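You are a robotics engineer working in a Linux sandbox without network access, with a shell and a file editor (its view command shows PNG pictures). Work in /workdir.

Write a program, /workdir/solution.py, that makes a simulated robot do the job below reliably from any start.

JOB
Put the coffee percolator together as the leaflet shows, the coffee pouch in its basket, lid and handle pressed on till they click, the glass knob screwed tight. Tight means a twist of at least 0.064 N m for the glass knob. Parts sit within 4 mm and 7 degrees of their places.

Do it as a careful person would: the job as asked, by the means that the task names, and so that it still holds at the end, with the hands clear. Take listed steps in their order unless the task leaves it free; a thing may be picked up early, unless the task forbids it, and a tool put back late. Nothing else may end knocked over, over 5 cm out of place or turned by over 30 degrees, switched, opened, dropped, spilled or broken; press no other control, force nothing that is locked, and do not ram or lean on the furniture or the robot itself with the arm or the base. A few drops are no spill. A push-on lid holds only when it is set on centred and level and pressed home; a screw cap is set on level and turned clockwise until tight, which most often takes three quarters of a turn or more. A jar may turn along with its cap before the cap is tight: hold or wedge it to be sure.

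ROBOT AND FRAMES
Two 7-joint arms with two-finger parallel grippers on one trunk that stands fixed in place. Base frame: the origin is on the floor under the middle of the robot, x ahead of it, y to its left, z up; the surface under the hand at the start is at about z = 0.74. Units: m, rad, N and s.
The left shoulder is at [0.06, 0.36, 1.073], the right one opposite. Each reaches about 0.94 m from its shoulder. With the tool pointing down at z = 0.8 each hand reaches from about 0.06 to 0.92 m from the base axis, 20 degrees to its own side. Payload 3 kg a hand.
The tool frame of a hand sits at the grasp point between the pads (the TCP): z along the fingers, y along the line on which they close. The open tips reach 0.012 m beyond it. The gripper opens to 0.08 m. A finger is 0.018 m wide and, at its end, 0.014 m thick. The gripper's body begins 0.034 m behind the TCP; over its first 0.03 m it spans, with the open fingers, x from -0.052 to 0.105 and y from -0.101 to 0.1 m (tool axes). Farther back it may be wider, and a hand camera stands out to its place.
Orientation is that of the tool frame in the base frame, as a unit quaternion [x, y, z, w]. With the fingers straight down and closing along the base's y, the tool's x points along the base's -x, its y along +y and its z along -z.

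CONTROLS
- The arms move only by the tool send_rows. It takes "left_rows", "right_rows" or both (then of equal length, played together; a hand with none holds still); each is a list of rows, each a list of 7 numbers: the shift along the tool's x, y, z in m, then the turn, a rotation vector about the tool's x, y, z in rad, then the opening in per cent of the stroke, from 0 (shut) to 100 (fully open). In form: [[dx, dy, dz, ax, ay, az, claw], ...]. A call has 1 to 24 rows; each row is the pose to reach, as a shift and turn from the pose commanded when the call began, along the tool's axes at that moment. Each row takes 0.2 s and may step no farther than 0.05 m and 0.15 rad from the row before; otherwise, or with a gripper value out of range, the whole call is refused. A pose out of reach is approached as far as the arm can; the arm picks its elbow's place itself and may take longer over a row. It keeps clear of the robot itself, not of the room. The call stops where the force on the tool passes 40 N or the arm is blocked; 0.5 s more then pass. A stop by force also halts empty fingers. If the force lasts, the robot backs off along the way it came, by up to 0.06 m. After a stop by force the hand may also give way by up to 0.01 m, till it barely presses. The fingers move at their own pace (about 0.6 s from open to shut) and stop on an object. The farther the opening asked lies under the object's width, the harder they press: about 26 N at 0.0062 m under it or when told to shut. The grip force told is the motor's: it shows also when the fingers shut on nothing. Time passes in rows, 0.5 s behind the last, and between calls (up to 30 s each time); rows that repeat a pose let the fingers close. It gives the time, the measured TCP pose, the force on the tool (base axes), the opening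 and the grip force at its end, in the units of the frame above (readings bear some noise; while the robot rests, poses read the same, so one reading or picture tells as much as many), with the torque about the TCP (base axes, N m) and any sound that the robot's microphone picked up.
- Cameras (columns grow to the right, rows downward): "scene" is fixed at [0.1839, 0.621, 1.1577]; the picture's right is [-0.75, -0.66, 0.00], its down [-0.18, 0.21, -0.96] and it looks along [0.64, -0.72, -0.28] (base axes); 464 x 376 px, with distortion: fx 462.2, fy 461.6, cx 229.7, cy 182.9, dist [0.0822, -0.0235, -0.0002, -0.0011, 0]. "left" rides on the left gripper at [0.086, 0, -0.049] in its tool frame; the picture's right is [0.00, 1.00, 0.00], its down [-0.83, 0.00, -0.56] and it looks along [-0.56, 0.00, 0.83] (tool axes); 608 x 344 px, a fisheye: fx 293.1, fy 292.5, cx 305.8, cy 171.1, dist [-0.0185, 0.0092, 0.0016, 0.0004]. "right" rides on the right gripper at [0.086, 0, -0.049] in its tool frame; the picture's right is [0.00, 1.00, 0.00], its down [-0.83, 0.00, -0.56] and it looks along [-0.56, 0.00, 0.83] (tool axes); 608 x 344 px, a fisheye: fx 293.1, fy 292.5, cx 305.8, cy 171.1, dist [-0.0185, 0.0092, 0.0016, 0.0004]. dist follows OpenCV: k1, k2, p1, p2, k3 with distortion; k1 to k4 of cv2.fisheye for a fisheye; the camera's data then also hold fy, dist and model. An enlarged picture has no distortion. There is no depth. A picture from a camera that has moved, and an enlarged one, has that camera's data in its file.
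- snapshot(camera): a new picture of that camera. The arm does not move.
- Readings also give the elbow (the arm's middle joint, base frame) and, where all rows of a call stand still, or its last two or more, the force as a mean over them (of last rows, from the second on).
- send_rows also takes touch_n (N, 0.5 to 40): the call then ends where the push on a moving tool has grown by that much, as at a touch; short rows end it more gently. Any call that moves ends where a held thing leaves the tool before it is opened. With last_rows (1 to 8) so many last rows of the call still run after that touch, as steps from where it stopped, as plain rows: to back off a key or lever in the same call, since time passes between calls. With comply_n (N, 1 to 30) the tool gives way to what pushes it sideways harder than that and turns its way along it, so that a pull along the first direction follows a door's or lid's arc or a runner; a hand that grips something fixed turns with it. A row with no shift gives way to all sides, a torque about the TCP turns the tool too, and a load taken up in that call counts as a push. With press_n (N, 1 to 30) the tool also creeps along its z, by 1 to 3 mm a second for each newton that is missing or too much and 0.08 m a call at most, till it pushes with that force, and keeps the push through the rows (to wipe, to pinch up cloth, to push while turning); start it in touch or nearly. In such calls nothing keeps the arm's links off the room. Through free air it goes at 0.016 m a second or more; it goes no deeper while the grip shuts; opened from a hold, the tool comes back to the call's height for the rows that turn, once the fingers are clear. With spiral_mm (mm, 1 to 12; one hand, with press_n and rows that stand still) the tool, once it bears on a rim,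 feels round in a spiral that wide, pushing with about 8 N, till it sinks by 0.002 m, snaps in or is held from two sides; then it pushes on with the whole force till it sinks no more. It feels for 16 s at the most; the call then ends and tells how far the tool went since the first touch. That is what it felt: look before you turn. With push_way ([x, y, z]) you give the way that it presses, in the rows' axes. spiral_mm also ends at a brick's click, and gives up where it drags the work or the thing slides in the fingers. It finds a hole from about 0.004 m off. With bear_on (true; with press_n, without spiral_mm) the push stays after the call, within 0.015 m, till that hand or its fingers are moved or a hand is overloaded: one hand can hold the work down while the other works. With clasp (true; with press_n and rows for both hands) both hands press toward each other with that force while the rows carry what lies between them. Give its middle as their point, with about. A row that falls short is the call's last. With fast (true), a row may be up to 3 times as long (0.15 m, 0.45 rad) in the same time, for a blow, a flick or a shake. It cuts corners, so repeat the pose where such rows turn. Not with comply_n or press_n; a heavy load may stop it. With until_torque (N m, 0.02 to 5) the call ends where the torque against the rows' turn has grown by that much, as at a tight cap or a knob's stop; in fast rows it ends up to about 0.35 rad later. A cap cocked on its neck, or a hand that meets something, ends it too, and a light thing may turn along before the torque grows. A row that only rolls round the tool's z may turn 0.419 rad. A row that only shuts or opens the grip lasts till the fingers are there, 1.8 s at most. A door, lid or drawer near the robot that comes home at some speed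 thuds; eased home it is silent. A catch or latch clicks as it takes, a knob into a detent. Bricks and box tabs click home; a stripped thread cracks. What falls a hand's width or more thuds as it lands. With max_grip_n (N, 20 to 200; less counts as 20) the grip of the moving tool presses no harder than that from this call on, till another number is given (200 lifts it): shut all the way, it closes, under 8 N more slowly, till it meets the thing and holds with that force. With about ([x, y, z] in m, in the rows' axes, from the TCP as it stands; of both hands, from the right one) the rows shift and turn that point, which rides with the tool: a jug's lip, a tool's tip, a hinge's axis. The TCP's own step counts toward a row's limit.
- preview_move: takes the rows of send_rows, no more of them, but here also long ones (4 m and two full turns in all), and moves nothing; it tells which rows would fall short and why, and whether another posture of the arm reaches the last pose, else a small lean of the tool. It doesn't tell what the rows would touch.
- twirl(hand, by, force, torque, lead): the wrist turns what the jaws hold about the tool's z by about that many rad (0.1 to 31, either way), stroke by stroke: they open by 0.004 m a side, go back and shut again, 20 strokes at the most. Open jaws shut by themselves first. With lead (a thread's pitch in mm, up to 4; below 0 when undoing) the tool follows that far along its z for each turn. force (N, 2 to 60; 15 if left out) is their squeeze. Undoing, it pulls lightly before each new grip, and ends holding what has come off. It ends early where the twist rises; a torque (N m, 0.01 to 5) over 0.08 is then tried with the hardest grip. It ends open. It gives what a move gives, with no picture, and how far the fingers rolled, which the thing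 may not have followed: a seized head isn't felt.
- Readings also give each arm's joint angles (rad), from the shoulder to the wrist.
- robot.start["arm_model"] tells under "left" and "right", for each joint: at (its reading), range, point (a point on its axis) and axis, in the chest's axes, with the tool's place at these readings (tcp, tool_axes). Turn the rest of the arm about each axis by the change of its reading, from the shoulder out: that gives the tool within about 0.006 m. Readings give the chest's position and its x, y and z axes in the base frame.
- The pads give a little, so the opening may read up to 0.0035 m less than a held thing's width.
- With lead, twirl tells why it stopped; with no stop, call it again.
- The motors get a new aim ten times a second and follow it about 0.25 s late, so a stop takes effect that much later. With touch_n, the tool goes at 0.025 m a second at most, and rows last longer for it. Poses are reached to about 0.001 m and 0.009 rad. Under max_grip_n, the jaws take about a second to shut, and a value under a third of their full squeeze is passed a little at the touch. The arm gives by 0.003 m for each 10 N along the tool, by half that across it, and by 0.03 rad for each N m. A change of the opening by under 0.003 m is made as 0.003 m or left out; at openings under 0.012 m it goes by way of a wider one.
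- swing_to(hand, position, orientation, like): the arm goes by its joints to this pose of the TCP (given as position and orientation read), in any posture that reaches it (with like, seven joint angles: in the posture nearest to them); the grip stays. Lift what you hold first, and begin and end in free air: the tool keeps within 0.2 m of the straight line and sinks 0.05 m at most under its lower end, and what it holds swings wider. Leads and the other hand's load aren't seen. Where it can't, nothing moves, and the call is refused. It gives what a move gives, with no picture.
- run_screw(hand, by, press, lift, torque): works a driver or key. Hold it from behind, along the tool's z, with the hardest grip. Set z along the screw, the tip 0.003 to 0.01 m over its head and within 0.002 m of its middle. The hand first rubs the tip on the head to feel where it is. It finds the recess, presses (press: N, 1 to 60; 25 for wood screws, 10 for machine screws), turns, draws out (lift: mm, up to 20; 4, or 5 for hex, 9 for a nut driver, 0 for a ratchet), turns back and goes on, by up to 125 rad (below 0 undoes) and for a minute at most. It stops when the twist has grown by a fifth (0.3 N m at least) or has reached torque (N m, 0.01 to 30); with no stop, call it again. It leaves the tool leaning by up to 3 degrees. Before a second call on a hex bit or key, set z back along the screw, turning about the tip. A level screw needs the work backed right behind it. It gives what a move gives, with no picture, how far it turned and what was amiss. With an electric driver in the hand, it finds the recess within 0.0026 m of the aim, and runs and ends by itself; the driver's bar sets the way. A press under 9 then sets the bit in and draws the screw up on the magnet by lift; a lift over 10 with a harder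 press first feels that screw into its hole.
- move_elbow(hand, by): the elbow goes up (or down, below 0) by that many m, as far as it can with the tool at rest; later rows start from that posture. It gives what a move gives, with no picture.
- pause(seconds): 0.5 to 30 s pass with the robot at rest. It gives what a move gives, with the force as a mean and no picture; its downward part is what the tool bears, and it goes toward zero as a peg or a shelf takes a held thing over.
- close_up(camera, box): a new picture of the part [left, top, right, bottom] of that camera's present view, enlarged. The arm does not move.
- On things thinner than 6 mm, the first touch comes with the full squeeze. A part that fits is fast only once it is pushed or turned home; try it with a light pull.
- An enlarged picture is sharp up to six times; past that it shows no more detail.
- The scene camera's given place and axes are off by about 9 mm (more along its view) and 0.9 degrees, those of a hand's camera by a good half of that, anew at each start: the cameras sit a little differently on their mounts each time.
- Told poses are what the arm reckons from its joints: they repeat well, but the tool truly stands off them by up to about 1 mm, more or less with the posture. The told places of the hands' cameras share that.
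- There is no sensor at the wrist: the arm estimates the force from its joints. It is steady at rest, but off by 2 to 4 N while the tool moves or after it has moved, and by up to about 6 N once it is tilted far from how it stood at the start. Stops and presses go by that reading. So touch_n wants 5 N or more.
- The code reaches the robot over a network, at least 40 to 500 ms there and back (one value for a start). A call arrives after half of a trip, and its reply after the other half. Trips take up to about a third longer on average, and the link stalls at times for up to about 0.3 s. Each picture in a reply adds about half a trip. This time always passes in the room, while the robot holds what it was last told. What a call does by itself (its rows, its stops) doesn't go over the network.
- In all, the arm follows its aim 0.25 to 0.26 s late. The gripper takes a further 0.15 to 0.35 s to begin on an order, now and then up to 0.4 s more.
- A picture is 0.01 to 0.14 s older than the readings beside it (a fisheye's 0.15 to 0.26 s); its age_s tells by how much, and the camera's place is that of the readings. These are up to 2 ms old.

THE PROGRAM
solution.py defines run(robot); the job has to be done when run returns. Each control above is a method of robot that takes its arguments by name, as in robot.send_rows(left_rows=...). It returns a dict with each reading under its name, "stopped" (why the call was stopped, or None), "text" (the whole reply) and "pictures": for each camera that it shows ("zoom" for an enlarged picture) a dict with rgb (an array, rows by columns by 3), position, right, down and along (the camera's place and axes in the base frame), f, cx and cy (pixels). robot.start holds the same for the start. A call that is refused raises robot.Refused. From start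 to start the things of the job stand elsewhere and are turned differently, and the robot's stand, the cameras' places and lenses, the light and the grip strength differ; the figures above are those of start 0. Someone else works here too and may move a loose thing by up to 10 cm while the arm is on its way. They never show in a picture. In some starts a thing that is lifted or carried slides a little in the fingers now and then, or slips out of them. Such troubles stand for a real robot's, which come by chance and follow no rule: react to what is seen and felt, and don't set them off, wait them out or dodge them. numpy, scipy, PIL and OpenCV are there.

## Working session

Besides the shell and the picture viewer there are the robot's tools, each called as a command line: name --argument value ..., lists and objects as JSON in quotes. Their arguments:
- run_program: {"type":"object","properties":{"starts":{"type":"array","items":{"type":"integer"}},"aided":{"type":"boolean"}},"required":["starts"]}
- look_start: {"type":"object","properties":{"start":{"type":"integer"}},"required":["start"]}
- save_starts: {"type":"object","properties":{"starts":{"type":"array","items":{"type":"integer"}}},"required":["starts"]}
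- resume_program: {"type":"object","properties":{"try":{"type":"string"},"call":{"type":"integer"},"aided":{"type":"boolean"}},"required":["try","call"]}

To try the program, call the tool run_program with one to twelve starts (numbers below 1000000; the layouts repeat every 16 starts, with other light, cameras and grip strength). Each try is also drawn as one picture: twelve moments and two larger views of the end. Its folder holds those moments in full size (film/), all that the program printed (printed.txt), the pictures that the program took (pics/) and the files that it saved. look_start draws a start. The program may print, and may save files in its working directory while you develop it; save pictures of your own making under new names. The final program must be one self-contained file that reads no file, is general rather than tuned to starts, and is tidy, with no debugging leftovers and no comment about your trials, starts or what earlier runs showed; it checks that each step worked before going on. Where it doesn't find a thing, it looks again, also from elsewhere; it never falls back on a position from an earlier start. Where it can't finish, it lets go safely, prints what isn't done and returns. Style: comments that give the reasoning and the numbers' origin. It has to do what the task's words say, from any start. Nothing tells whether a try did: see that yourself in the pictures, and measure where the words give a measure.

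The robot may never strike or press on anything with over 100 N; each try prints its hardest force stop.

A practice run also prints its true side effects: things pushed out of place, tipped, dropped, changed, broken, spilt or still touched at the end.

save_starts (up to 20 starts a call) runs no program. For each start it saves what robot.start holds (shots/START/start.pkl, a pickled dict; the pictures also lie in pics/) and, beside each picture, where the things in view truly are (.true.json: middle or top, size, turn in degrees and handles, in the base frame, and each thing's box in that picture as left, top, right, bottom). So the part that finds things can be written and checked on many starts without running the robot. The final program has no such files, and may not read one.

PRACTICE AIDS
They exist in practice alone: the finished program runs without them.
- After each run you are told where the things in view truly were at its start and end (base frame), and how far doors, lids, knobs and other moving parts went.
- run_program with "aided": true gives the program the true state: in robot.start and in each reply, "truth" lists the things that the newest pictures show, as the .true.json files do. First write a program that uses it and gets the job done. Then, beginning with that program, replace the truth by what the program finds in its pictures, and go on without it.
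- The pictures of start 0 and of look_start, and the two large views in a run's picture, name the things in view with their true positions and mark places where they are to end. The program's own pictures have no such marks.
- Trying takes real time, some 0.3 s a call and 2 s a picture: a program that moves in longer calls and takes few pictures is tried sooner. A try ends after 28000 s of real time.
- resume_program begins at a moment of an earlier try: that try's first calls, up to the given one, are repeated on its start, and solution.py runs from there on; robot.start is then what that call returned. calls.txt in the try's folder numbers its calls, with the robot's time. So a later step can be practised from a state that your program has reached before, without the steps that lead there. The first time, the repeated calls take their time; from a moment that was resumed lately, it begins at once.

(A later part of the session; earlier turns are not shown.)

```bash
cd /workdir && cat src/c_parts.py src/d_hands.py
```

```text
# ----------------------------------------------------------------------------------- parts


# Colours as View.colours gives them; the limits lie about halfway between part and table.
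def blue(light, warmth, redness):
    return warmth < -0.9


def cool(light, warmth, redness):
    return warmth < -0.16


def pale(light, warmth, redness):
    return (warmth < -0.16) & (warmth > -0.9) & (light > -0.8)


def dark(light, warmth, redness):
    return (light < -0.4) & (warmth < 0) & (warmth > -0.9)


def brown(light, warmth, redness):
    return (light < -0.3) & (redness > -0.03)


@dataclass(frozen=True, eq=False)
class Part:
    """Lengths are measured on the parts."""
    name: str
    shape: Lathe
    colour: object  # tells its colour from the table's ...
    face: tuple     # ... on this circle (radius and height in mm)
    grip: float     # height of the TCP over its foot: low enough to hold, with the tips clear
    width: float    # across that grip
    seat: float     # height of its foot over the pot's once it is in place
    lying: tuple = ()  # if it can lie on its side: the slope of its axis then, and its grip


POT = Part("pot", Lathe((0, 0), (55, 0), (56, 3), (49.6, 136), (48.7, 138), (46.35, 138), (53, 4), (0, 4)),
           cool, (30, 138), grip=0.128, width=0.003, seat=0.0)
STEM = Part("stem", Lathe((0, 0), (25.3, 0), (26, 3.3), (4, 18.3), (4, 59), (8.7, 59), (9, 62.3), (4, 62.3), (4, 141),
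                          (2.9, 142), (0, 142)),
            pale, (16, 10), grip=0.132, width=0.008, seat=0.004, lying=(-0.158, 0.08))
SPRING = Part("spring", Lathe((5.9, 0.7), (7.9, 0.7), (7.9, 17), (5.9, 17), rough=0.7),
              dark, (4, 11), grip=0.014, width=0.016, seat=0.066, lying=(0.0, 0.0085))
BASKET = Part("basket", Lathe((4.5, 0), (39.2, 0), (40.8, 1.7), (42.5, 40), (40.4, 40), (39, 2), (7, 2), (7, 33),
                              (6.3, 34), (4.5, 34)),
              pale, (24, 38), grip=0.032, width=0.014, seat=0.084)
POUCH = Part("pouch", Lathe((9, 0), (25.3, 0), (30.4, 9), (30.2, 13), (26, 26), (11.6, 26), (8.5, 21), rough=1.0),
             pale, (18, 26), grip=0.017, width=0.059, seat=0.087)
PLATE = Part("plate", Lathe((4.5, 0), (43.4, 0), (43.5, 2), (8, 2), (8, 15.3), (7.3, 16), (4.5, 16)),
             pale, (28, 2), grip=0.017, width=0.016, seat=0.124)
LID = Part("lid", Lathe((43.8, 0), (45.2, 0), (45.8, 7), (49.9, 7), (50, 9), (48.8, 9.6), (16, 20), (16, 32),
                        (10.8, 32), (10.8, 16), (44, 7)),
           blue, (33, 15), grip=0.034, width=0.032, seat=0.131)
KNOB = Part("knob", Lathe((0, 0), (10, 0), (10, 6.7), (16, 6.7), (16.4, 18.5), (14.5, 27), (8, 32), (0, 33), rough=0.8),
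            pale, (7, 24), grip=0.021, width=0.032, seat=0.157, lying=(0.0, 0.016))
HANDLE = Part("handle", Lathe((4.5, 0), (12, 0), (12, 28), (13, 58.5), (12, 83.5), (9, 89.5), (0, 89.5), (0, 30),
                              (4.5, 30)),
              brown, (4, 45), grip=0.0635, width=0.0255, seat=0.032, lying=(0.018, 0.0635))
STEPS = (STEM, SPRING, BASKET, POUCH, PLATE, LID, KNOB, HANDLE)
# These are too small or too uneven for their size in a picture to tell how far off they are.
ROUGH = (SPRING, POUCH, KNOB)

RIM = ring(POT.shape.radius, POT.shape.height, 12)
# The handle's pin stands this far out from the pot's axis, on a bracket opposite the spout.
PIN, PIN_OUT = Lathe((0, 0), (4, 0), (4, 29), (3, 30), (0, 30)), 0.086
# Spout, bracket and pin as tubes: distance out toward the pin, height and radius, in mm.
TUBES = (((-52, 52, 9), (-73, 69, 8), (-76, 108, 7), (-93, 130, 5)),
         ((54, 31, 8), (94, 31, 8)),
         ((86, 35, 4), (86, 62, 4)))


def tubes(pot, yaw):
    """Points along the pot's tubes when the pin faces this way, with direction and radius."""
    plane, rows = np.array([heading(yaw), UP]), []
    for tube in TUBES:
        for first, last in zip(tube, tube[1:]):
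            line = np.linspace(first, last, 8) * MM
            way = unit(line[1, :2] - line[0, :2]) @ plane
            rows.append(np.column_stack([pot.foot + line[:, :2] @ plane, np.tile(way, (8, 1)), line[:, 2]]))
    return np.split(np.vstack(rows), [3, 6], axis=1)


def pot_yaw(views, pot):
    """The way the pot's pin faces: where the outlines of its tubes meet the most edges."""
    def score(view, yaw):
        centres, ways, radii = tubes(pot, yaw)
        sideways = radii * unit(np.cross(ways, view.eye - centres))
        points, ways = np.vstack([centres - sideways, centres + sideways]), np.vstack([ways, ways])
        shown = view.shows(points) & ~POT.shape.hides(pot, points, view.eye)
        if not shown.any():
            return 0.0
        return shown.sum() * view.support(points[shown], ways[shown], np.zeros((1, 3)), 3 * MM)[0]

    return max(np.radians(np.arange(-180, 180, 2)), key=lambda yaw: sum(score(view, yaw) for view in views))


def middle(part, place):
    return place.along(part.shape.height / 2)


def at_rest(part, place):
    """The measured place, put down on the table. Only the stem is long enough to lie at any
    slope, with its tip propped on something."""
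    if not place.lies():
        return Place(at_height(place.foot, TABLE), UP, place.match)
    axis = place.axis if part is STEM else sloping(bearing(place.axis), part.lying[0])
    place = Place(middle(part, place) - axis * part.shape.height / 2, axis, place.match)
    return place.moved((TABLE - part.shape.surface(place)[:, 2].min()) * UP)


def resting_places(part, fallen):
    """The ways the part is laid out or, once fallen, can rest, with its middle over the origin."""
    axes = [UP] if part is not HANDLE or fallen else []
    if part is HANDLE or fallen and part.lying:
        axes += [sloping(angle, part.lying[0]) for angle in np.radians(np.arange(0, 360, 10))]
    return [at_rest(part, Place(-axis * part.shape.height / 2, axis)).moved(-TABLE * UP) for axis in axes]


def sightings(view, covered, part, spots, fallen):
    """The likeliest places of the part among these spots of the table, in one wide view. The
    pixels that other parts cover, and the shadows at their edges, are left out."""
    member = part.colour(*view.colours) * (1 - cv2.dilate(covered, disc(3)))
    circle = ring(*np.array(part.face) * MM, 10)
    if part is HANDLE:
        circle += np.outer(np.linspace(-35, 35, len(circle)) * MM, UP)
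    near = cv2.dilate(member, np.ones((5, 5)))
    peaks = []
    for rest in resting_places(part, fallen):
        face = rest.foot + circle @ rest.frame().T
        likely = spots[sample(near, view.pixels(spots + face[4])) > 0.5]
        likely = likely[view.shows(likely + face[4])]
        share = sample(member, view.pixels(likely[:, None] + face)).mean(axis=1)
        likely, share = likely[share > 0.55], share[share > 0.55]
        # Within a tile of 5 cm the same edges show, so they are worked out once for it.
        tiles = np.floor(likely[:, :2] / 0.05) @ [1000, 1]
        for tile in np.unique(tiles):
            inside = tiles == tile
            centre = likely[inside].mean(axis=0)
            points, ways = part.shape.edges(rest.moved(centre), view.eye, (part.shape.radius + part.shape.height) / 14)
            scores = share[inside] * view.support(points, ways, likely[inside] - centre, 3 * MM)
            best = scores.argmax()
            peaks.append((scores[best], share[inside][best], rest.moved(likely[inside][best])))
    found = []
    for _, share, place in sorted(peaks, key=lambda peak: -peak[0]):
        if all(gap(place.foot, other.foot) > 0.015 for other in found):
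            place = fit([view], part.shape, place, (5 * MM, 5 * MM, 4 * MM), lean=0.1 * place.lies(), reach=3 * MM)
            points, _ = part.shape.edges(place, view.eye, 3 * MM)
            found.append(replace(place, match=place.match * share * view.shows(points).mean()))
            if len(found) == 5:
                break
    return found


# ----------------------------------------------------------------------------------- hands


class Mishap(Exception):
    """A step went wrong, in a way that a new look and a new try may mend."""


# From the task: the camera's place and axes in the tool frame, and how far the tips stand out.
CAMERA = np.array([0.086, 0.0, -0.049])
CAMERA_AXES = unit(np.array([[0, 1, 0], [-0.83, 0, -0.56], [-0.56, 0, 0.83]]))
TIPS = 0.012
# From the arm's model: the wrist lies behind the TCP and off the tool's axis, and at most so
# far from the shoulder.
WRIST_BEHIND, WRIST_ASIDE, STRETCH = 0.207, 0.088, 0.719


@dataclass(frozen=True)
class Pose:
    """Where the TCP is and how the hand is held. At yaw 0 the fingers point down with the
    camera on the robot's side. tilt swings the tips away from the camera's side, and roll
    lowers one finger. The yaw isn't wrapped, so it also tells how the wrist is wound."""
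    position: np.ndarray
    yaw: float
    tilt: float = 0.0
    roll: float = 0.0

    @cached_property
    def axes(self):
        return Rotation.from_euler("ZXY", [self.yaw, self.roll, np.pi - self.tilt]).as_matrix()

    def angles(self):
        return np.array([self.yaw, self.tilt, self.roll])

    def moved(self, shift):
        return replace(self, position=self.position + shift)

    def outward(self, points):
        """Points of the tool frame in the base frame."""
        return self.position + points @ self.axes.T

    def inward(self, points):
        return (points - self.position) @ self.axes

    def putting(self, point, target):
        """The hand held like this, with this point of the tool frame at the target."""
        return self.moved(target - self.outward(point))

    def way_to(self, goal, step):
        """Poses at even steps to the goal. Turns of 0.1 rad keep within the rows' limit, also
        in a long call about a changing axis."""
        shift, spin = goal.position - self.position, goal.angles() - self.angles()
        count = int(max(np.linalg.norm(shift) / step, np.abs(spin).sum() / 0.1)) + 1
        return [Pose(self.position + share * shift, *(self.angles() + share * spin))
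                for share in np.arange(1, count + 1) / count]


def hand_boxes(opening):
    """The hand as boxes in the tool frame, each by two corners in mm. The first five, which
    are pads, fingers and palm, are those that the camera can see."""
    y = opening / 2 / MM
    return MM * np.array([[(-9, y, -9), (9, y + 15, 12)], [(-9, -y - 15, -9), (9, -y, 12)],
                          [(-11, y, -40), (11, y + 27, -9)], [(-11, -y - 27, -40), (11, -y, -9)],
                          [(-20, -104, -110), (20, 104, -35)],
                          [(-54, -16, -88), (-29, 16, -43)],  # the box behind the palm
                          [(20, -14, -100), (110, 14, -62)], [(76, -14, -75), (98, 14, -45)],  # the camera
                          [(-48, -90, -WRIST_BEHIND / MM), (48, 90, -110)]])


@lru_cache(maxsize=None)
def hand_skin(opening):
    faces = []
    for low, high in hand_boxes(opening):
        lines = [np.linspace(a, b, int((b - a) / (2 * SKIN)) + 2) for a, b in zip(low, high)]
        points = np.array(list(product(*lines)))
        faces.append(points[(np.isclose(points, low) | np.isclose(points, high)).any(axis=1)])
    return np.vstack(faces)


def hand_screen(pose, opening):
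    def hides(points, eye):
        start = pose.inward(eye)
        # Grown by 1.5 mm, lest a finger's own outline be taken for a part's.
        boxes = hand_boxes(opening)[:5, :, None] + np.array([-1.5 * MM, 1.5 * MM])[:, None, None]
        crossings = (boxes - start) / (pose.inward(points) - start + 1e-12)
        enter, leave = crossings.min(axis=1).max(axis=-1), crossings.max(axis=1).min(axis=-1)
        return ((enter < leave) & (enter < 1) & (leave > 0)).any(axis=0)
    return hides


# The under side of a ball as thick as the forearm.
FOREARM = np.vstack([ring(0.07 * np.sin(a), -0.07 * np.cos(a), int(40 * np.sin(a)) + 1)
                     for a in np.linspace(0, np.pi / 2, 9)])


class Arm:
    """One arm, its camera and what it holds."""

    def __init__(self, robot, name):
        self.robot, self.name, self.side = robot, name, 1 if name == "left" else -1
        self.shoulder = np.array([0.06, 0.36 * self.side, 1.073])
        self.lens = robot.start["pictures"][name]
        self.mount, self.calibrated = np.zeros(6), False
        self.pose, self.opening = Pose(np.zeros(3), 0.0), 0.08
        # The part held, the pose and width of its grip, its place and skin in the tool frame.
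        self.part = self.taken = self.span = self.hold = self.load = None
        self.clicked = False  # whether a catch has been heard to take
        self.read(robot.start)

    def read(self, reply):
        yaw, roll, pitch = Rotation.from_quat(reply[self.name + "_orientation"]).as_euler("ZXY")
        self.pose = Pose(np.array(reply[self.name + "_position"]), self.pose.yaw + wrap(yaw - self.pose.yaw),
                         wrap(np.pi - pitch), roll)
        self.width = reply[self.name + "_width"]
        self.clicked |= "snap" in reply["text"].partition("heard")[2]
        if self.part and self.width < self.span / 2:
            part, self.part = self.part, None
            raise Mishap(f"the {part.name} is not in the fingers")

    # -- what it can reach

    def azimuth(self, point):
        return bearing(point - self.shoulder)

    def yaws(self, point):
        """The hand's yaws at a point, in steps of 15 degrees. By the arm's model the last joint
        goes 164 degrees either way from a middle that lies 45 degrees inward."""
        return self.azimuth(point) + np.radians(-45 * self.side + np.arange(-150, 151, 15))

    def wrist(self, pose):
        behind = pose.outward(-WRIST_BEHIND * UP)
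        inward = self.shoulder - behind
        return behind + WRIST_ASIDE * unit(inward - (inward @ pose.axes[:, 2]) * pose.axes[:, 2])

    def spare_reach(self, pose):
        return STRETCH - np.linalg.norm(self.wrist(pose) - self.shoulder)

    def within_reach(self, pose, spare):
        return pose.moved(min(0.0, self.spare_reach(pose) - spare) * heading(self.azimuth(pose.position)))

    def works_at(self, pot):
        """Whether it can hold the longest part upright over a pot here, with reach to spare."""
        return self.spare_reach(Pose(pot.along(0.3), 0.0)) > 0.02

    def skin(self, pose, opening):
        """Points on hand and forearm. The elbow is always up, so the straight line from the
        wrist to the shoulder is the lowest that the forearm can be."""
        wrist = self.wrist(pose)
        balls = [wrist + FOREARM + k * 0.06 * unit(self.shoulder - wrist) for k in range(4)]
        return np.vstack([pose.outward(hand_skin(round(opening, 3))), *balls])

    def body(self, pose):
        """The same with the load."""
        if not self.part:
            return self.skin(pose, self.opening)
        return np.vstack([self.skin(pose, self.span), pose.outward(self.load)])

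    # -- moves

    def send(self, poses, **options):
        """One call through these poses. The rows count from the measured pose while the arm
        adds them to the commanded one, so each call also takes out the error of the last."""
        rows = [[*self.pose.inward(pose.position), *Rotation.from_matrix(self.pose.axes.T @ pose.axes).as_rotvec(),
                 100 * self.opening / 0.08] for pose in poses]
        reply = self.robot.send_rows(**{self.name + "_rows": np.array(rows).tolist()}, **options)
        self.read(reply)
        return reply

    def follow(self, goals, step=0.04):
        """Go through free air by way of these poses."""
        goals, end = list(goals), goals[-1]
        for _ in range(10):
            rows, last = [], self.pose
            while goals and len(rows) < 24:
                rows += last.way_to(goals[0], step)
                last = goals.pop(0) if len(rows) <= 24 else last
            stopped = self.send(rows[:24])["stopped"]
            if stopped:
                raise Mishap(f"the {self.name} arm stopped: {stopped}")
            if not goals and np.linalg.norm(self.pose.position - end.position) < 4 * MM:
                return
            goals = goals or [end]
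        raise Mishap(f"the {self.name} arm fell short")

    def settle(self, goal, tolerance):
        """Go to a pose close by, exactly; with a load, it is its foot that counts. Play in the
        joints leaves some 0.5 mm after each move, by chance, so it may take a few tries."""
        point = self.hold.foot if self.part else np.zeros(3)
        self.follow([goal], 0.02)
        for _ in range(6):
            if gap(self.pose.outward(point), goal.outward(point)) < tolerance:
                return
            self.send([self.pose.putting(point, goal.outward(point))])

    def feel(self, z, force=8, step=4 * MM):
        """Go straight down to this height of the TCP, or till the push has grown by force. The
        reading is off by up to 4 N on the move, so less than twice that would stop on nothing."""
        rows = self.pose.way_to(replace(self.pose, position=at_height(self.pose.position, z)), step)
        for first in range(0, len(rows), 24):
            if self.send(rows[first:first + 24], touch_n=force)["stopped"]:
                break

    def rise(self, height):
        self.follow([self.within_reach(self.pose.moved(height * UP), 0.003)], 0.02)

    def set_jaws(self, opening, **options):
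        self.opening = opening
        self.send([self.pose], **options)

    def grip(self, part, place, skin, span):
        """Shut on the part, which is that wide there. The soft pouch gets the lightest grip."""
        self.set_jaws(0.0, max_grip_n=20 if part is POUCH else 200)
        if not -0.0035 - span / 10 < self.width - span < 0.003 or self.width < 0.001:
            raise Mishap(f"the fingers shut on {self.width / MM:.0f} mm, which isn't the {part.name}")
        self.note_grip(part, place, skin, span)

    def note_grip(self, part, place, skin, span):
        self.part, self.taken, self.span, self.load = part, self.pose, span, self.pose.inward(skin)
        self.note_hold(place)

    def note_hold(self, place):
        self.hold = Place(self.pose.inward(place.foot), place.axis @ self.pose.axes)

    def held(self, pose=None):
        pose = pose or self.pose
        return Place(pose.outward(self.hold.foot), pose.axes @ self.hold.axis)

    def upright(self, foot, yaw):
        """The pose that holds the part upright with its foot at this point."""
        x, y, z = self.hold.axis
        return Pose(foot, yaw, np.arctan2(-x, -z), np.arcsin(y)).putting(self.hold.foot, foot)

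    def release(self):
        self.part = None
        self.set_jaws(gape(self.span))

    # -- pictures

    def zoom(self, box):
        picture = self.robot.close_up(camera=self.name, box=[int(edge) for edge in box])["pictures"]["zoom"]
        return View(picture, self.mount, hand_screen(self.pose, self.width))

    def rest(self):
        """A fisheye's picture is up to 0.26 s old and the arm still swings after a move."""
        self.read(self.robot.pause(seconds=0.5))

    def look(self, points, margin):
        """An enlarged picture of these points with a margin round them."""
        x, y, z = ((self.pose.inward(points) - CAMERA) @ CAMERA_AXES.T).T
        # A fisheye puts a point as far from the picture's middle as its angle from the axis.
        pixels = self.lens["f"] * np.arctan2(np.hypot(x, y), z)[:, None] * unit(np.column_stack([x, y]))
        low, high = pixels.min(axis=0), pixels.max(axis=0)
        size = np.array(self.lens["rgb"].shape[1::-1])
        # Under 29 pixels to each side the picture would be enlarged over six times.
        half = np.clip((high - low).max() / 2 + self.lens["f"] * margin / z.mean(), 29, size.min() / 2)
        centre = np.clip((low + high) / 2 + [self.lens["cx"], self.lens["cy"]], half, size - half)
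        return self.zoom([*(centre - half), *(centre + half)])


def gape(span):
    """How far the jaws open round a thing this wide: 8 mm to each side."""
    return min(0.08, span + 0.016)
```

```bash
cd /workdir && cat src/e_table.py
```

```text
# ----------------------------------------------------------------------------------- table


class Relief:
    """How high some points stand over the table, as a map, grown by a margin."""

    CELL, CORNER, SIZE = 3 * MM, np.array([0.2, -0.9]), np.array([330, 560])

    def __init__(self, points, margin):
        heights = np.zeros(self.SIZE[::-1], np.float32)
        x, y = np.clip(np.round(self.cells(points)).astype(int), 0, self.SIZE - 1).T
        np.maximum.at(heights, (y, x), points[:, 2] - TABLE + margin)
        self.heights = cv2.dilate(heights, disc((margin + SKIN / 2) / self.CELL))

    def cells(self, points):
        return (points[:, :2] - self.CORNER) / self.CELL

    def headroom(self, points):
        """How far these points could go down before one meets something."""
        return (points[:, 2] - TABLE - sample(self.heights, self.cells(points))).min()


@dataclass(frozen=True)
class Grasp:
    """direct: held like this, the part can go on to the pot or, if it has fallen, be stood up."""
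    arm: Arm
    pose: Pose
    opening: float
    direct: bool
    cost: float


# Beyond these the camera, or on the other side the box behind the palm, comes down to the table.
TILTS = np.radians([0, 10, -10, 18, -18, 26, -26, 34, -34, -42])
# What it costs to pass other things this close, and to set a part down and take it anew.
CROWDING = ((0.02, 0.0), (0.01, 1.0), (0.005, 3.0), (0.002, 12.0))
RELAY = 6.0
BETWEEN = np.array([0.64, 0.0])  # the middle of where both hands reach, pointing down
FARTHEST = 0.91  # from a shoulder: how far over the table a leaning hand gets


def awkwardness(arm, pose, tilt, play):
    """Best is a hand at this tilt with reach to spare, little play between jaws and part, and
    the wrist not wound up."""
    return (5 * abs(pose.tilt - tilt) + 10 * abs(pose.roll) + 50 * max(0, 0.05 - arm.spare_reach(pose)) + 50 * play
            + 0.3 * abs(pose.yaw - arm.azimuth(pose.position)))


def wall_grips(arm, pot, height):
    """The ways to hold the open pot, with one finger inside. Near the rim its wall is 48.2 mm
    out and leans by 0.048 rad. Like the next two, this gives poses and openings."""
    for yaw, side, tilt in product(arm.yaws(pot.foot), (1, -1), TILTS[:5]):
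        wall = pot.along(height) + 0.0482 * heading(yaw + side * np.pi / 2)
        yield Pose(wall, yaw, tilt, 0.048 * side), gape(POT.width)


def standing_grips(arm, part, place, tilts):
    for yaw, tilt in product(arm.yaws(place.foot), tilts):
        pose = Pose(np.zeros(3), yaw, tilt)
        rise = -pose.outward(pad_corners(0))[:, 2].min() - TIPS
        yield pose.moved(place.along(part.grip + rise)), gape(part.width)


def lying_grips(arm, part, place, *choices):
    """The choices are: how far from its foot it is taken; the hand's yaw against its axis, which
    may be askew since the jaws turn it as they shut; the hand's tilt; and its roll."""
    yaws = arm.yaws(place.foot)
    for along, spin, tilt, roll in product(*choices):
        yaw = yaws.mean() + wrap(bearing(place.axis) + spin - yaws.mean())
        if yaws[0] <= yaw <= yaws[-1]:
            pose, opening = Pose(place.along(along), yaw, tilt, roll), gape(part.width) + 0.03 * abs(np.sin(spin))
            rise = max(-3 * MM, TABLE + 2 * MM - pose.outward(pad_corners(opening))[:, 2].min())
            yield pose.moved(rise / pose.axes[2, 2] * pose.axes[:, 2]), opening


@lru_cache(maxsize=None)
def pad_corners(opening):
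    return np.array([corner for box in hand_boxes(opening)[:2] for corner in product(*box.T)])


class Table:
    """What is known to stand where, and the ways and grips that keep clear of it."""

    def __init__(self, arms):
        self.arms = arms
        self.places = {}  # of the pot and of the parts that lie loose
        self.yaw = 0.0    # of the pot's pin
        self.fitted = []
        self.walls = np.zeros((0, 3))  # the tops of all else: leaflet, stove, other people's things
        self.strangers = Relief(self.walls, 0.0)  # the walls as they were before anything could fall
        self.front = 0.0
        self.duds = []    # sightings that a close look didn't bear out

    def without(self, part):
        table = copy(self)
        table.places = {other: place for other, place in self.places.items() if other is not part}
        return table

    def seat(self, part):
        out = PIN_OUT * heading(self.yaw) * (part is HANDLE)
        return Place(self.places[POT].along(part.seat) + out, UP)

    def skin(self, part):
        skins = [part.shape.surface(self.places[part])]
        if part is POT:
            skins += [self.tube_skin(), *(inner.shape.surface(self.seat(inner)) for inner in self.fitted)]
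        return np.vstack(skins)

    def tube_skin(self):
        centres, _, radii = tubes(self.places[POT], self.yaw)
        return np.vstack([centres + radii * way for way in (UP, -UP, *ring(1, 0, 8))])

    def obstacles(self):
        return np.vstack([self.walls, *(self.skin(part) for part in self.places)])

    def screens(self):
        return [part.shape.screen(place) for part, place in self.places.items()]

    # -- from wide views

    def survey(self, views):
        """Find the front edge, the pot, the loose parts and the walls anew."""
        self.front = np.median([front_edge(view) for view in views])
        spots = TABLE_SPOTS[TABLE_SPOTS[:, 0] > self.front]
        spots = spots[np.min([gap(spots, arm.shoulder) for arm in self.arms], axis=0) < FARTHEST]
        self.places, covered = {}, [np.zeros(view.light.shape[:2], np.float32) for view in views]
        # A small part looks like a piece of a big one, so the big ones claim their pixels first.
        # Faint sightings, and parts that have fallen over, have to wait for a second round.
        for fallen, part in product((False, True), (POT, LID, BASKET, STEM, POUCH, PLATE, KNOB, HANDLE, SPRING)):
            if part in self.fitted or part in self.places:
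                continue
            seen = [(view, place) for view, mask in zip(views, covered)
                    for place in sightings(view, mask, part, spots, fallen)]
            place = max((replace(place, match=self.credit(part, view, place, seen)) for view, place in seen),
                        key=lambda place: place.match, default=None)
            if not place or place.match < (0.3 if fallen or part is POT else 0.6):
                continue
            if part is POT:
                self.yaw = pot_yaw(views, place)
            self.places[part] = at_rest(part, place)
            covered = [np.maximum(mask, view.silhouette(self.skin(part))) for view, mask in zip(views, covered)]
        self.walls = walls(views, covered, self.front)

    def credit(self, part, view, place, seen):
        """A sighting counts for more where another view has it too, and for less where it has
        misled before or where something else has stood from the start."""
        def same(other):
            return gap(middle(part, place), middle(part, other)) < 0.02

        second = max((other.match for source, other in seen if source is not view and same(other)), default=0.0)
        doubts = sum(name is part and same(dud) for name, dud in self.duds)
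        doubts += self.strangers.headroom(at_height(middle(part, place), TABLE)[None]) < 0
        return (place.match + second / 2) * 0.6 ** doubts

    # -- plans

    def handhold(self, part):
        """What the fingers shut on to take the part: the closed pot goes by its lid or knob."""
        return self.fitted[-1] if part is POT and LID in self.fitted else part

    def direct_grips(self, arm, part):
        """The ways to hold a part so that it can go on to the pot or, if it has fallen, be stood
        up; and the ways to hold the pot."""
        place, top = self.places[part], self.handhold(part)
        if top is POT:  # with the basket in, only the tips find room, 2.5 mm over the plate
            return wall_grips(arm, place, PLATE.seat + 4.5 * MM + TIPS if BASKET in self.fitted else POT.grip)
        if part is POT:
            return standing_grips(arm, top, self.seat(top), TILTS)
        # To come upright, a lying part has to have its top on the camera's side. The handle is
        # fitted by the right hand, held level. The others are stood on the table, which the hand
        # only gets near enough to if it leans the other way now.
        if part is HANDLE:
            return lying_grips(arm, part, place, part.lying[1:], [np.pi], [0], [0]) if place.lies() and arm.side < 0 else ()
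        if place.lies():
            return lying_grips(arm, part, place, part.lying[1:], [np.pi], TILTS[TILTS > 0.3], [0])
        return standing_grips(arm, part, place, [0]) if POT in self.places and arm.works_at(self.places[POT]) else ()

    def relay_grips(self, arm, part):
        """The ways to hold a part just to move it."""
        place = self.places[part]
        if part is POT:
            return ()
        if not place.lies():
            return standing_grips(arm, part, place, TILTS)
        ends = [share * part.shape.height for share in (0.25, 0.85) if part in (STEM, HANDLE)]
        spins = np.add.outer([0, np.pi], [0, 0.25, -0.25, 0.5, -0.5]).ravel()
        return lying_grips(arm, part, place, [part.lying[1], *ends], spins, TILTS, (0, 0.2, -0.2))

    def offers(self, part, direct):
        """The grasps that are in reach, cheapest first, before crowding is counted."""
        snug = gape(self.handhold(part).width)
        tilt = 0.5 * (direct and part is not HANDLE and self.places[part].lies())
        grips = self.direct_grips if direct else self.relay_grips
        grasps = [Grasp(arm, pose, opening, direct, RELAY * (not direct) + awkwardness(arm, pose, tilt, opening - snug))
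                  for arm in self.arms if arm.calibrated
                  for pose, opening in grips(arm, part) if arm.spare_reach(pose) > 0.012]
        return sorted(grasps, key=lambda grasp: grasp.cost)

    def grasp(self, part, limit=np.inf, relay=True):
        """The cheapest way to take the part that is clear and costs less than limit, or None."""
        best, reliefs = None, []
        for direct in (True, False):
            for offer in self.offers(part, direct) if direct or relay and limit > RELAY else ():
                if offer.cost >= limit:
                    break
                if not reliefs:
                    points = self.without(part).obstacles()
                    points = np.vstack([points, self.tube_skin()]) if part is POT else points
                    reliefs = [(Relief(points, margin), extra) for margin, extra in CROWDING]
                skin = offer.arm.skin(offer.pose, offer.opening)
                cost = offer.cost + next((extra for relief, extra in reliefs if relief.headroom(skin) > 0), np.inf)
                if cost < limit:
                    best, limit = replace(offer, cost=cost), cost
        return best

    def served(self, which=all):
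        """Whether all hands, or any, work at the pot."""
        return which(arm.works_at(self.places[POT]) for arm in self.arms)

    def room(self):
        """How far the loose parts keep from the pot's axis."""
        return min((gap(self.places[POT].foot, place.along(end)) for part, place in self.places.items()
                    if part is not POT for end in (0, part.shape.height)), default=np.inf)

    def crowd(self):
        """The loose parts that lie between the hands, from the middle outward."""
        apart = {part: gap(middle(part, place), BETWEEN) for part, place in self.places.items() if part is not POT}
        return sorted((part for part in apart if apart[part] < 0.2), key=apart.get)

    def movable(self, part, test):
        """Whether the part can be taken and set down such that the table then passes the test."""
        grasp = self.grasp(part)
        if not grasp:
            return False
        arm = copy(grasp.arm)
        arm.pose = grasp.pose
        arm.note_grip(part, self.places[part], self.skin(part), self.handhold(part).width)
        return self.without(part).berth(arm, arm.pose, arm.pose.position, test) is not None

    def berth(self, arm, model, wish, suits):
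        """A pose like the model, as near as can be to a wished point, that sets the held part on
        a free spot such that suits approves of the table as it would then be. Or None."""
        part, relief = arm.part, Relief(self.obstacles(), 0.015)
        centre, lies = middle(part, arm.hold), arm.held(model).lies()
        # Down till the part stands on the table, or the hand is 2 mm over it.
        lowest = min(model.outward(arm.load)[:, 2].min(), arm.skin(model, arm.span)[:, 2].min() - 2 * MM)
        # The table is known to be there before the robot, and between the things that stand on it.
        sides = [-0.25, 0.25, arm.taken.outward(centre)[1], *(place.foot[1] for place in self.places.values())]
        spots = at_height([0.72, 0.0], model.outward(centre)[2] + TABLE - lowest) + grid((0.18, 0.6, 0), 0.015)
        spots = spots[(spots[:, 1] > min(sides) - 0.05) & (spots[:, 1] < max(sides) + 0.01)]
        for spot in spots[np.argsort(gap(spots, wish))]:
            for yaw in sorted(arm.yaws(spot), key=lambda yaw: abs(yaw - model.yaw)):
                pose = replace(model, yaw=yaw).putting(centre, spot)
                load = pose.outward(arm.load)
                if relief.headroom(load) < -3 * MM or load[load[:, 2] < TABLE + 0.03, 0].min() < self.front + 0.015:
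                    break
                if arm.spare_reach(pose) > 0.012 and relief.headroom(arm.skin(pose, gape(arm.span))) > -3 * MM:
                    if suits(self.after(arm, pose)):
                        return pose
                    if not lies:  # it stands the same at any yaw
                        break
        return None

    def after(self, arm, pose):
        """The table as it is once the held part has been let go at this pose."""
        table = copy(self)
        table.places = {**self.places, arm.part: at_rest(arm.part, arm.held(pose))}
        table.yaw = self.yaw + (pose.yaw - arm.taken.yaw) * (arm.part is POT)
        return table

    def route(self, arm, goal):
        """The way to the goal, each pose raised till hand and load are clear. A load stays low,
        so that it takes no harm if it slips; an empty hand goes over the top of any part."""
        relief = Relief(self.obstacles(), 0.015)
        poses = [arm.pose, *arm.pose.way_to(goal, 0.02)]
        needs = np.array([pose.position[2] + 0.01 - relief.headroom(arm.body(pose)) for pose in poses])
        end = max(goal.position[2], needs[-1])
        if not arm.part:
            needs = np.maximum(needs, 0.95)
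        # The arm cuts corners, so it is up a step early and stays up a step late.
        apart = np.abs(np.subtract.outer(*[np.arange(len(poses))] * 2))
        heights = (needs - 0.03 * np.maximum(apart - 1, 0)).max(axis=1)
        heights = np.maximum(heights, [min(poses[0].position[2], pose.position[2]) for pose in poses])
        return [arm.within_reach(replace(pose, position=at_height(pose.position, z)), 0.004)
                for pose, z in zip([poses[0], *poses, goal, goal], [heights[0], *heights, heights[-1], end])]


def front_edge(view):
    """The x of the table's front edge: the best straight line across the view near the robot."""
    line = np.array([0.52, view.eye[1], TABLE]) + grid((0, 0.12, 0), 6 * MM)
    shifts = grid((0.08, 0, 0), 2 * MM)
    return line[0, 0] + shifts[view.support(line, np.tile([0, 1, 0], (len(line), 1)), shifts, 4 * MM).argmax(), 0]


def walls(views, covered, front):
    """The tops of whatever is neither table nor a known part. Each such patch counts as a convex
    block, as high as the level at which the views see wood through it."""
    # The table's sheen is up to 0.25 less warm than the rest of it; paper and steel are greyer.
    grey = [cv2.morphologyEx((view.colours[1] < -0.25).astype(np.float32), cv2.MORPH_OPEN, disc(4)) for view in views]
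    unknown = [mask * (1 - cv2.dilate(known, disc(8))) for mask, known in zip(grey, covered)]
    bare = [1 - cv2.morphologyEx(mask, cv2.MORPH_CLOSE, disc(10)) for mask in grey]

    def seen(masks, points):
        return np.any([(sample(mask, view.pixels(points)) > 0.5) & view.shows(points)
                       for view, mask in zip(views, masks)], axis=0)

    spots = np.array([0.8, -0.1, TABLE]) + grid((0.3, 0.78, 0), 6 * MM)
    rising = (spots[:, 0] > front + 0.01) & seen(unknown, spots) & ~seen(bare, spots)
    taken = rising.astype(np.uint8).reshape(len(np.unique(spots[:, 0])), -1)
    for _ in range(13):  # to 1.0 m, the top of the leaflet
        spots[rising, 2] += 0.02
        rising[rising] = ~seen(bare, spots[rising])
    for outline in cv2.findContours(taken, cv2.RETR_EXTERNAL, cv2.CHAIN_APPROX_SIMPLE)[0]:
        inside = cv2.fillConvexPoly(np.zeros_like(taken), cv2.convexHull(outline), 1).ravel() > 0
        spots[inside, 2] = spots[inside, 2].max()
    return spots[spots[:, 2] > TABLE]
```

```bash
cd /workdir && sed -n 1,300p src/f_job.py
```

```text
# ------------------------------------------------------------------------------------- job


SEEN = 0.35         # a close look finds at least this share of the edges of a part that is there
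SURE = 0.75         # a sighting from afar with less credit than this calls for more views
SEATED = 0.72       # on the pot it takes more: what lies under a part has up to 2/3 of its edges
HOVER = 0.07        # from this high over its grip, a part is in the middle of the hand's picture
# What is wished for when a thing is set down, and what will do: how far the parts keep from
# the pot's axis, and how much the next grasp costs.
ROOMS = (0.16, 0.145, 0.13, 0.115, 0.1, 0.0)
LIMITS = (1.3, RELAY, np.inf)
# The right hand brings the handle level from its own side, so the pin is to face that way.
HANDLE_YAW = np.radians(-105)


def below(z):
    return lambda points, eye: points[:, 2] < z


class Job:
    def __init__(self, robot):
        self.robot = robot
        self.arms = self.left, self.right = Arm(robot, "left"), Arm(robot, "right")
        self.table = Table(self.arms)

    def clicked(self):
        return self.left.clicked or self.right.clicked

    # -- getting about

    def park(self, arm):
        """Before its shoulder and over everything, out of the other arm's way."""
        home = Pose(np.array([0.45, 0.43 * arm.side, 1.06]), 0.0)
        if np.linalg.norm(arm.pose.position - home.position) > 0.01:
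            arm.follow(self.table.route(arm, home))

    def go(self, arm, goal):
        """To the goal, or as low over it as is clear."""
        self.park(self.left if arm is self.right else self.right)
        arm.follow(self.table.route(arm, goal))

    def descend(self, arm, z):
        """Down to a height at which nothing should be in the way."""
        if arm.pose.position[2] > z + MM:
            arm.feel(z)
        if arm.pose.position[2] > z + 3 * MM:
            raise Mishap(f"the {arm.name} hand met something on its way down")

    def by_nearness(self):
        return sorted(self.arms, key=lambda arm: gap(arm.shoulder, self.table.places[POT].foot))

    def yaw_at_pot(self, arm, wish, spare=0):
        """The nearest yaw that the hand can take there, with spare steps left to turn clockwise."""
        return min(arm.yaws(self.table.places[POT].foot)[spare:], key=lambda yaw: abs(wrap(yaw - wish)))

    # -- looking

    def search(self, part):
        """Look over the whole table, and from other places too till the pot and the part are
        found for sure. Tells whether they were."""
        table, views = self.table, []
        for x, shift in ((0.67, 0.0), (0.62, 0.11), (0.70, -0.08)):
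            for arm, ys in ((self.left, (0.27, 0.04)), (self.right, (-0.19, -0.42))):
                for y in ys:
                    self.go(arm, arm.within_reach(Pose(np.array([x, y + shift, 1.09]), 0.0, -0.25), 0.02))
                    arm.rest()
                    height, width = arm.lens["rgb"].shape[:2]
                    views.append(arm.zoom([(width - height) / 2, 0, (width + height) / 2, height]))
            table.survey(views)
            if all(thing in table.fitted or thing in table.places and table.places[thing].match > SURE
                   for thing in (POT, part)):
                return True
        if POT not in table.places:
            raise Mishap("the pot is nowhere to be seen")
        return False

    def look_in_pot(self, part):
        """A part that slipped over the pot may have dropped into its place."""
        self.table.fitted.append(part)
        if self.is_seated(self.by_nearness()[0], part):
            self.table.places.pop(part, None)
        else:
            self.table.fitted.remove(part)

    def calibrate(self, arm):
        """The cameras sit up to 6 mm off their told places, and the bores leave half a
        millimetre. The pot's rim, seen from all sides and two heights, tells the error."""
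        pot, views = self.table.places[POT], []
        for spin, z, x, y in ((0, 1.04, 0, 0.06), (0, 1.04, 0, -0.06), (0, 0.95, 0, 0), (1.4, 0.98, 0.03, 0),
                              (2.8, 0.95, 0, 0), (2.8, 1.04, 0.03, 0), (1.4, 1.04, 0, 0)):
            pose = Pose(at_height(pot.foot, z), arm.azimuth(pot.foot) - arm.side * spin)
            self.go(arm, arm.within_reach(pose.moved(pose.axes @ [x, y, 0]), 0.02))
            arm.rest()
            views.append(arm.look(pot.foot + RIM, 0.012))
        mount, pot, miss = calibrate(views, POT.shape, pot, [below(TABLE + POT.grip)])
        if miss > 1.5 * MM:
            raise Mishap(f"the {arm.name} camera's views of the pot differ by {miss / MM:.0f} mm")
        arm.mount, arm.calibrated, self.table.places[POT] = mount, True, pot

    def find(self, arm, part):
        """Measure a part on the table from where the hand is."""
        place = self.table.places[part]
        arm.rest()
        view = arm.look(part.shape.surface(place), 0.015)
        if part is POT:
            self.find_pot(view)
            return self.table.places[POT]
        guesses, centre = [place], middle(part, place)
        if place.lies():  # from afar its ends look alike, and a short one looks the same any way up
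            others = [rest.moved(at_height(centre, TABLE)) for rest in resting_places(part, True)[::3]]
            guesses += others if part in ROUGH else [at_rest(part, Place(2 * centre - place.foot, -place.axis))]
        propped = part is STEM and place.lies()
        found = max((locate([view], part.shape, guess, (0.015, 0.015, 0.01 * propped), 0.08 * guess.lies(),
                            self.table.without(part).screens()) for guess in guesses), key=lambda result: result.match)
        # The wide tolerance for a rough part lets more stray edges pass for its own.
        if found.match < SEEN + 0.2 * (part in ROUGH):
            self.table.duds.append((part, place))
            raise Mishap(f"the {part.name} is not where it was seen")
        self.table.places[part] = at_rest(part, found)
        return self.table.places[part]

    def find_pot(self, view, screens=()):
        """Measure the pot by its rim, or by the lid that covers it. The height is left as
        measured: the errors of a view drop out between things that were measured in it."""
        table = self.table
        top = LID if LID in table.fitted else POT
        if KNOB in table.fitted:
            screens = [*screens, KNOB.shape.screen(table.seat(KNOB))]
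        found = locate([view], top.shape, table.seat(top), (0.012, 0.012, 2 * MM),
                       screens=[below(TABLE + POT.grip), *screens])
        if found.match < SEEN:
            raise Mishap(f"the {top.name} is not where it was seen")
        table.places[POT] = at_rest(POT, found)
        return Place(found.along(-top.seat), UP)

    def measure_load(self, arm):
        """Measure the held part, which may have slid in the fingers."""
        part, guess = arm.part, arm.held()
        view = arm.look(part.shape.surface(guess), 0.012)
        if part in ROUGH:
            # Only its line of sight is sure. The fingers take a part within 1.5 mm, so one that
            # seems nearer to the camera than that has slid down.
            held = locate([view], part.shape, guess, (0.014, 0.014, 0))
            sight, level = middle(part, held) - view.eye, heading(arm.pose.yaw)
            held = held.moved(sight * max(0.0, (guess.foot - held.foot) @ level - 1.5 * MM) / (sight @ level))
        else:
            held = locate([view], part.shape, guess, (8 * MM, 8 * MM, 0.01), 0.04)
        if held.match < SEEN:
            raise Mishap(f"the {part.name} hangs askew in the fingers")
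        arm.note_hold(held)

    def is_seated(self, arm, part):
        """Look, if need be from a second side, whether the part sits in its place."""
        table = self.table
        for swing in (0.0, 2.0):
            yaw = self.yaw_at_pot(arm, (table.yaw + np.pi if part is HANDLE else arm.pose.yaw) + swing)
            # The deeper it lies in the pot, the steeper the look has to be.
            over = at_height(table.seat(part).foot, 0.99) + 0.03 * (part in (STEM, SPRING)) * heading(yaw)
            self.go(arm, arm.within_reach(Pose(over, yaw), 0.01))
            arm.rest()
            try:
                pot = self.find_pot(arm.look(table.places[POT].foot + RIM, 0.012))
            except Mishap:
                continue
            seat = table.seat(part).moved((pot.foot[2] - TABLE) * UP)
            screens = [other.shape.screen(table.seat(other)) for other in (POT, *table.fitted) if other is not part]
            sharp = part not in (*ROUGH, HANDLE)  # the handle is seen end on
            found = locate([arm.look(part.shape.surface(seat), 0.012)], part.shape, seat,
                           (5 * MM, 5 * MM, 6 * MM * sharp), 0.05 * sharp, screens)
            if (found.match > (SEEN if self.clicked() else SEATED) and found.axis[2] > np.cos(np.radians(7))
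                    and np.linalg.norm(middle(part, found) - middle(part, seat)) < 4 * MM):
                return True
        return False

    # -- taking and setting down

    def pick(self, part, relay=True):
        """Take the part in the best way there is, and tell which that was. Without relay, any
        direct grasp is preferred."""
        for _ in range(5):
            if part not in self.table.places:
                raise Mishap(f"the {part.name} is nowhere to be seen")
            grasp = self.table.grasp(part, relay=relay) or self.table.grasp(part)
            if not grasp:
                self.make_room(part)
                continue
            arm, guess = grasp.arm, self.table.places[part]
            hover = arm.within_reach(grasp.pose.moved(HOVER * UP), 0.005)
            self.go(arm, hover)
            arm.set_jaws(grasp.opening)
            self.descend(arm, hover.position[2])
            place = self.find(arm, part)
            # The plan holds as long as the part lies within its margins.
            if (np.linalg.norm(middle(part, place) - middle(part, guess)) < 4 * MM
                    and np.linalg.norm(place.axis - guess.axis) * part.shape.height < 5 * MM):
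                break
        else:
            raise Mishap(f"the {part.name} doesn't keep still")
        spin = wrap(bearing(place.axis) - bearing(guess.axis)) * place.lies()
        pose = replace(grasp.pose, yaw=grasp.pose.yaw + spin).putting(grasp.pose.inward(guess.foot), place.foot)
        arm.settle(pose.moved(0.045 * UP), 0.8 * MM)
        self.descend(arm, pose.position[2])
        if place.lies():  # flat pads turn it square to themselves
            axis = sloping(pose.yaw + np.pi * (heading(pose.yaw) @ place.axis < 0), np.arcsin(place.axis[2]))
            along = (pose.position - place.foot) @ place.axis
            self.table.places[part] = place = Place(place.along(along) - along * axis, axis)
        arm.grip(part, place, self.table.skin(part), self.table.handhold(part).width)
        del self.table.places[part]
        return grasp

    def set_down(self, arm, model, wish, *tests):
        """Put the held part, with the hand as in the model pose, on the free spot nearest to the
        wished one that passes the first test that any spot passes."""
        part, table = arm.part, self.table
        berth = next(filter(None, (table.berth(arm, model, wish, test) for test in tests)), None)
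        if not berth:
            raise Mishap(f"there is no room to set the {part.name} down")
        self.go(arm, berth)
        arm.settle(replace(berth, position=at_height(berth.position, arm.pose.position[2])), MM)
        arm.feel(berth.position[2] - MM)
        if arm.pose.position[2] > berth.position[2] + 0.02:
            raise Mishap(f"something is under the {part.name}")
        after = table.after(arm, arm.pose)
        table.places, table.yaw = after.places, after.yaw
        arm.release()
        arm.rise(0.05)

    def move_aside(self, things, test):
        """Move the first of these things that can be put where the table passes the test, and
        leave as much room round the pot as there is. Tells whether one could be."""
        table = self.table
        for thing in things:
            def passes(after):
                return test(after) and after.grasp(thing)

            if table.movable(thing, passes):
                arm = self.pick(thing).arm
                self.set_down(arm, arm.taken, BETWEEN if thing is POT else arm.taken.position,
                              *(lambda after, room=room: after.room() > room and passes(after) for room in ROOMS))
                return True
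        return False

    def make_room(self, part):
        """Move a loose part or, failing that, the pot, if it keeps the hands from this one."""
        table = self.table
        blockers = [other for other in (*STEPS, POT)
                    if other is not part and other in table.places and table.without(other).grasp(part)]
        for hands, limit in ((all, 2 * RELAY), (all, np.inf), (any, np.inf)):
            if self.move_aside(blockers, lambda after: after.served(hands) and after.grasp(part, limit)):
                self.search(part)
                return
        table.duds.append((part, table.places[part]))
        raise Mishap(f"no hand gets at the {part.name}")

    def place_pot(self):
        """Bring the pot to where both hands work at it, if need be after clearing the parts from
        there. Tells whether it was moved."""
        while not self.table.served():
            if self.move_aside([POT], Table.served):
                return True
            crowd = self.table.crowd()
            if not self.move_aside(crowd, lambda after: len(after.crowd()) < len(crowd)):
                break
        return False

    def clear_sweep(self):
        """The pot turns with the knob, and its bracket would catch a handle that lies within
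        0.12 m of its axis. Tells whether something was moved."""
        return (self.table.without(KNOB).room() < 0.12
                and self.move_aside([HANDLE, POT], lambda after: after.served() and after.without(KNOB).room() > 0.13))

    def fetch(self, part):
        """Get the part into a hand that can fit it. One that is far off or hemmed in is first
        taken with a leaning hand and set down within reach; one that has fallen is stood up."""
        for moves in range(5):
            grasp = self.pick(part, relay=moves < 2)
            arm, model = grasp.arm, grasp.arm.taken
            if part is HANDLE and not arm.held().lies():
                model = replace(model, tilt=-1.1)  # so steep that it lies down when it is let go
            elif grasp.direct and part is not HANDLE and arm.held().lies():
                model = arm.upright(model.position, model.yaw)
            elif grasp.direct:
                return arm
            self.set_down(arm, model, grasp.pose.position,
                          *(lambda after, limit=limit: after.grasp(part, limit, relay=False) for limit in LIMITS))
        raise Mishap(f"the {part.name} doesn't come within reach")

    def regrip(self, arm, part, place, yaw):
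        """Take hold of a part that is on the pot: the handle with a level hand."""
        pose = Pose(place.along(part.grip), yaw, -np.pi / 2 * (part is HANDLE))
        before = pose.moved(-0.04 * pose.axes[:, 2])
        self.go(arm, before)
        arm.set_jaws(gape(part.width))
        arm.settle(before, 0.8 * MM)
        arm.send(arm.pose.way_to(pose, 4 * MM), touch_n=8)
        arm.grip(part, place, part.shape.surface(place), part.width)

    # -- fitting
```

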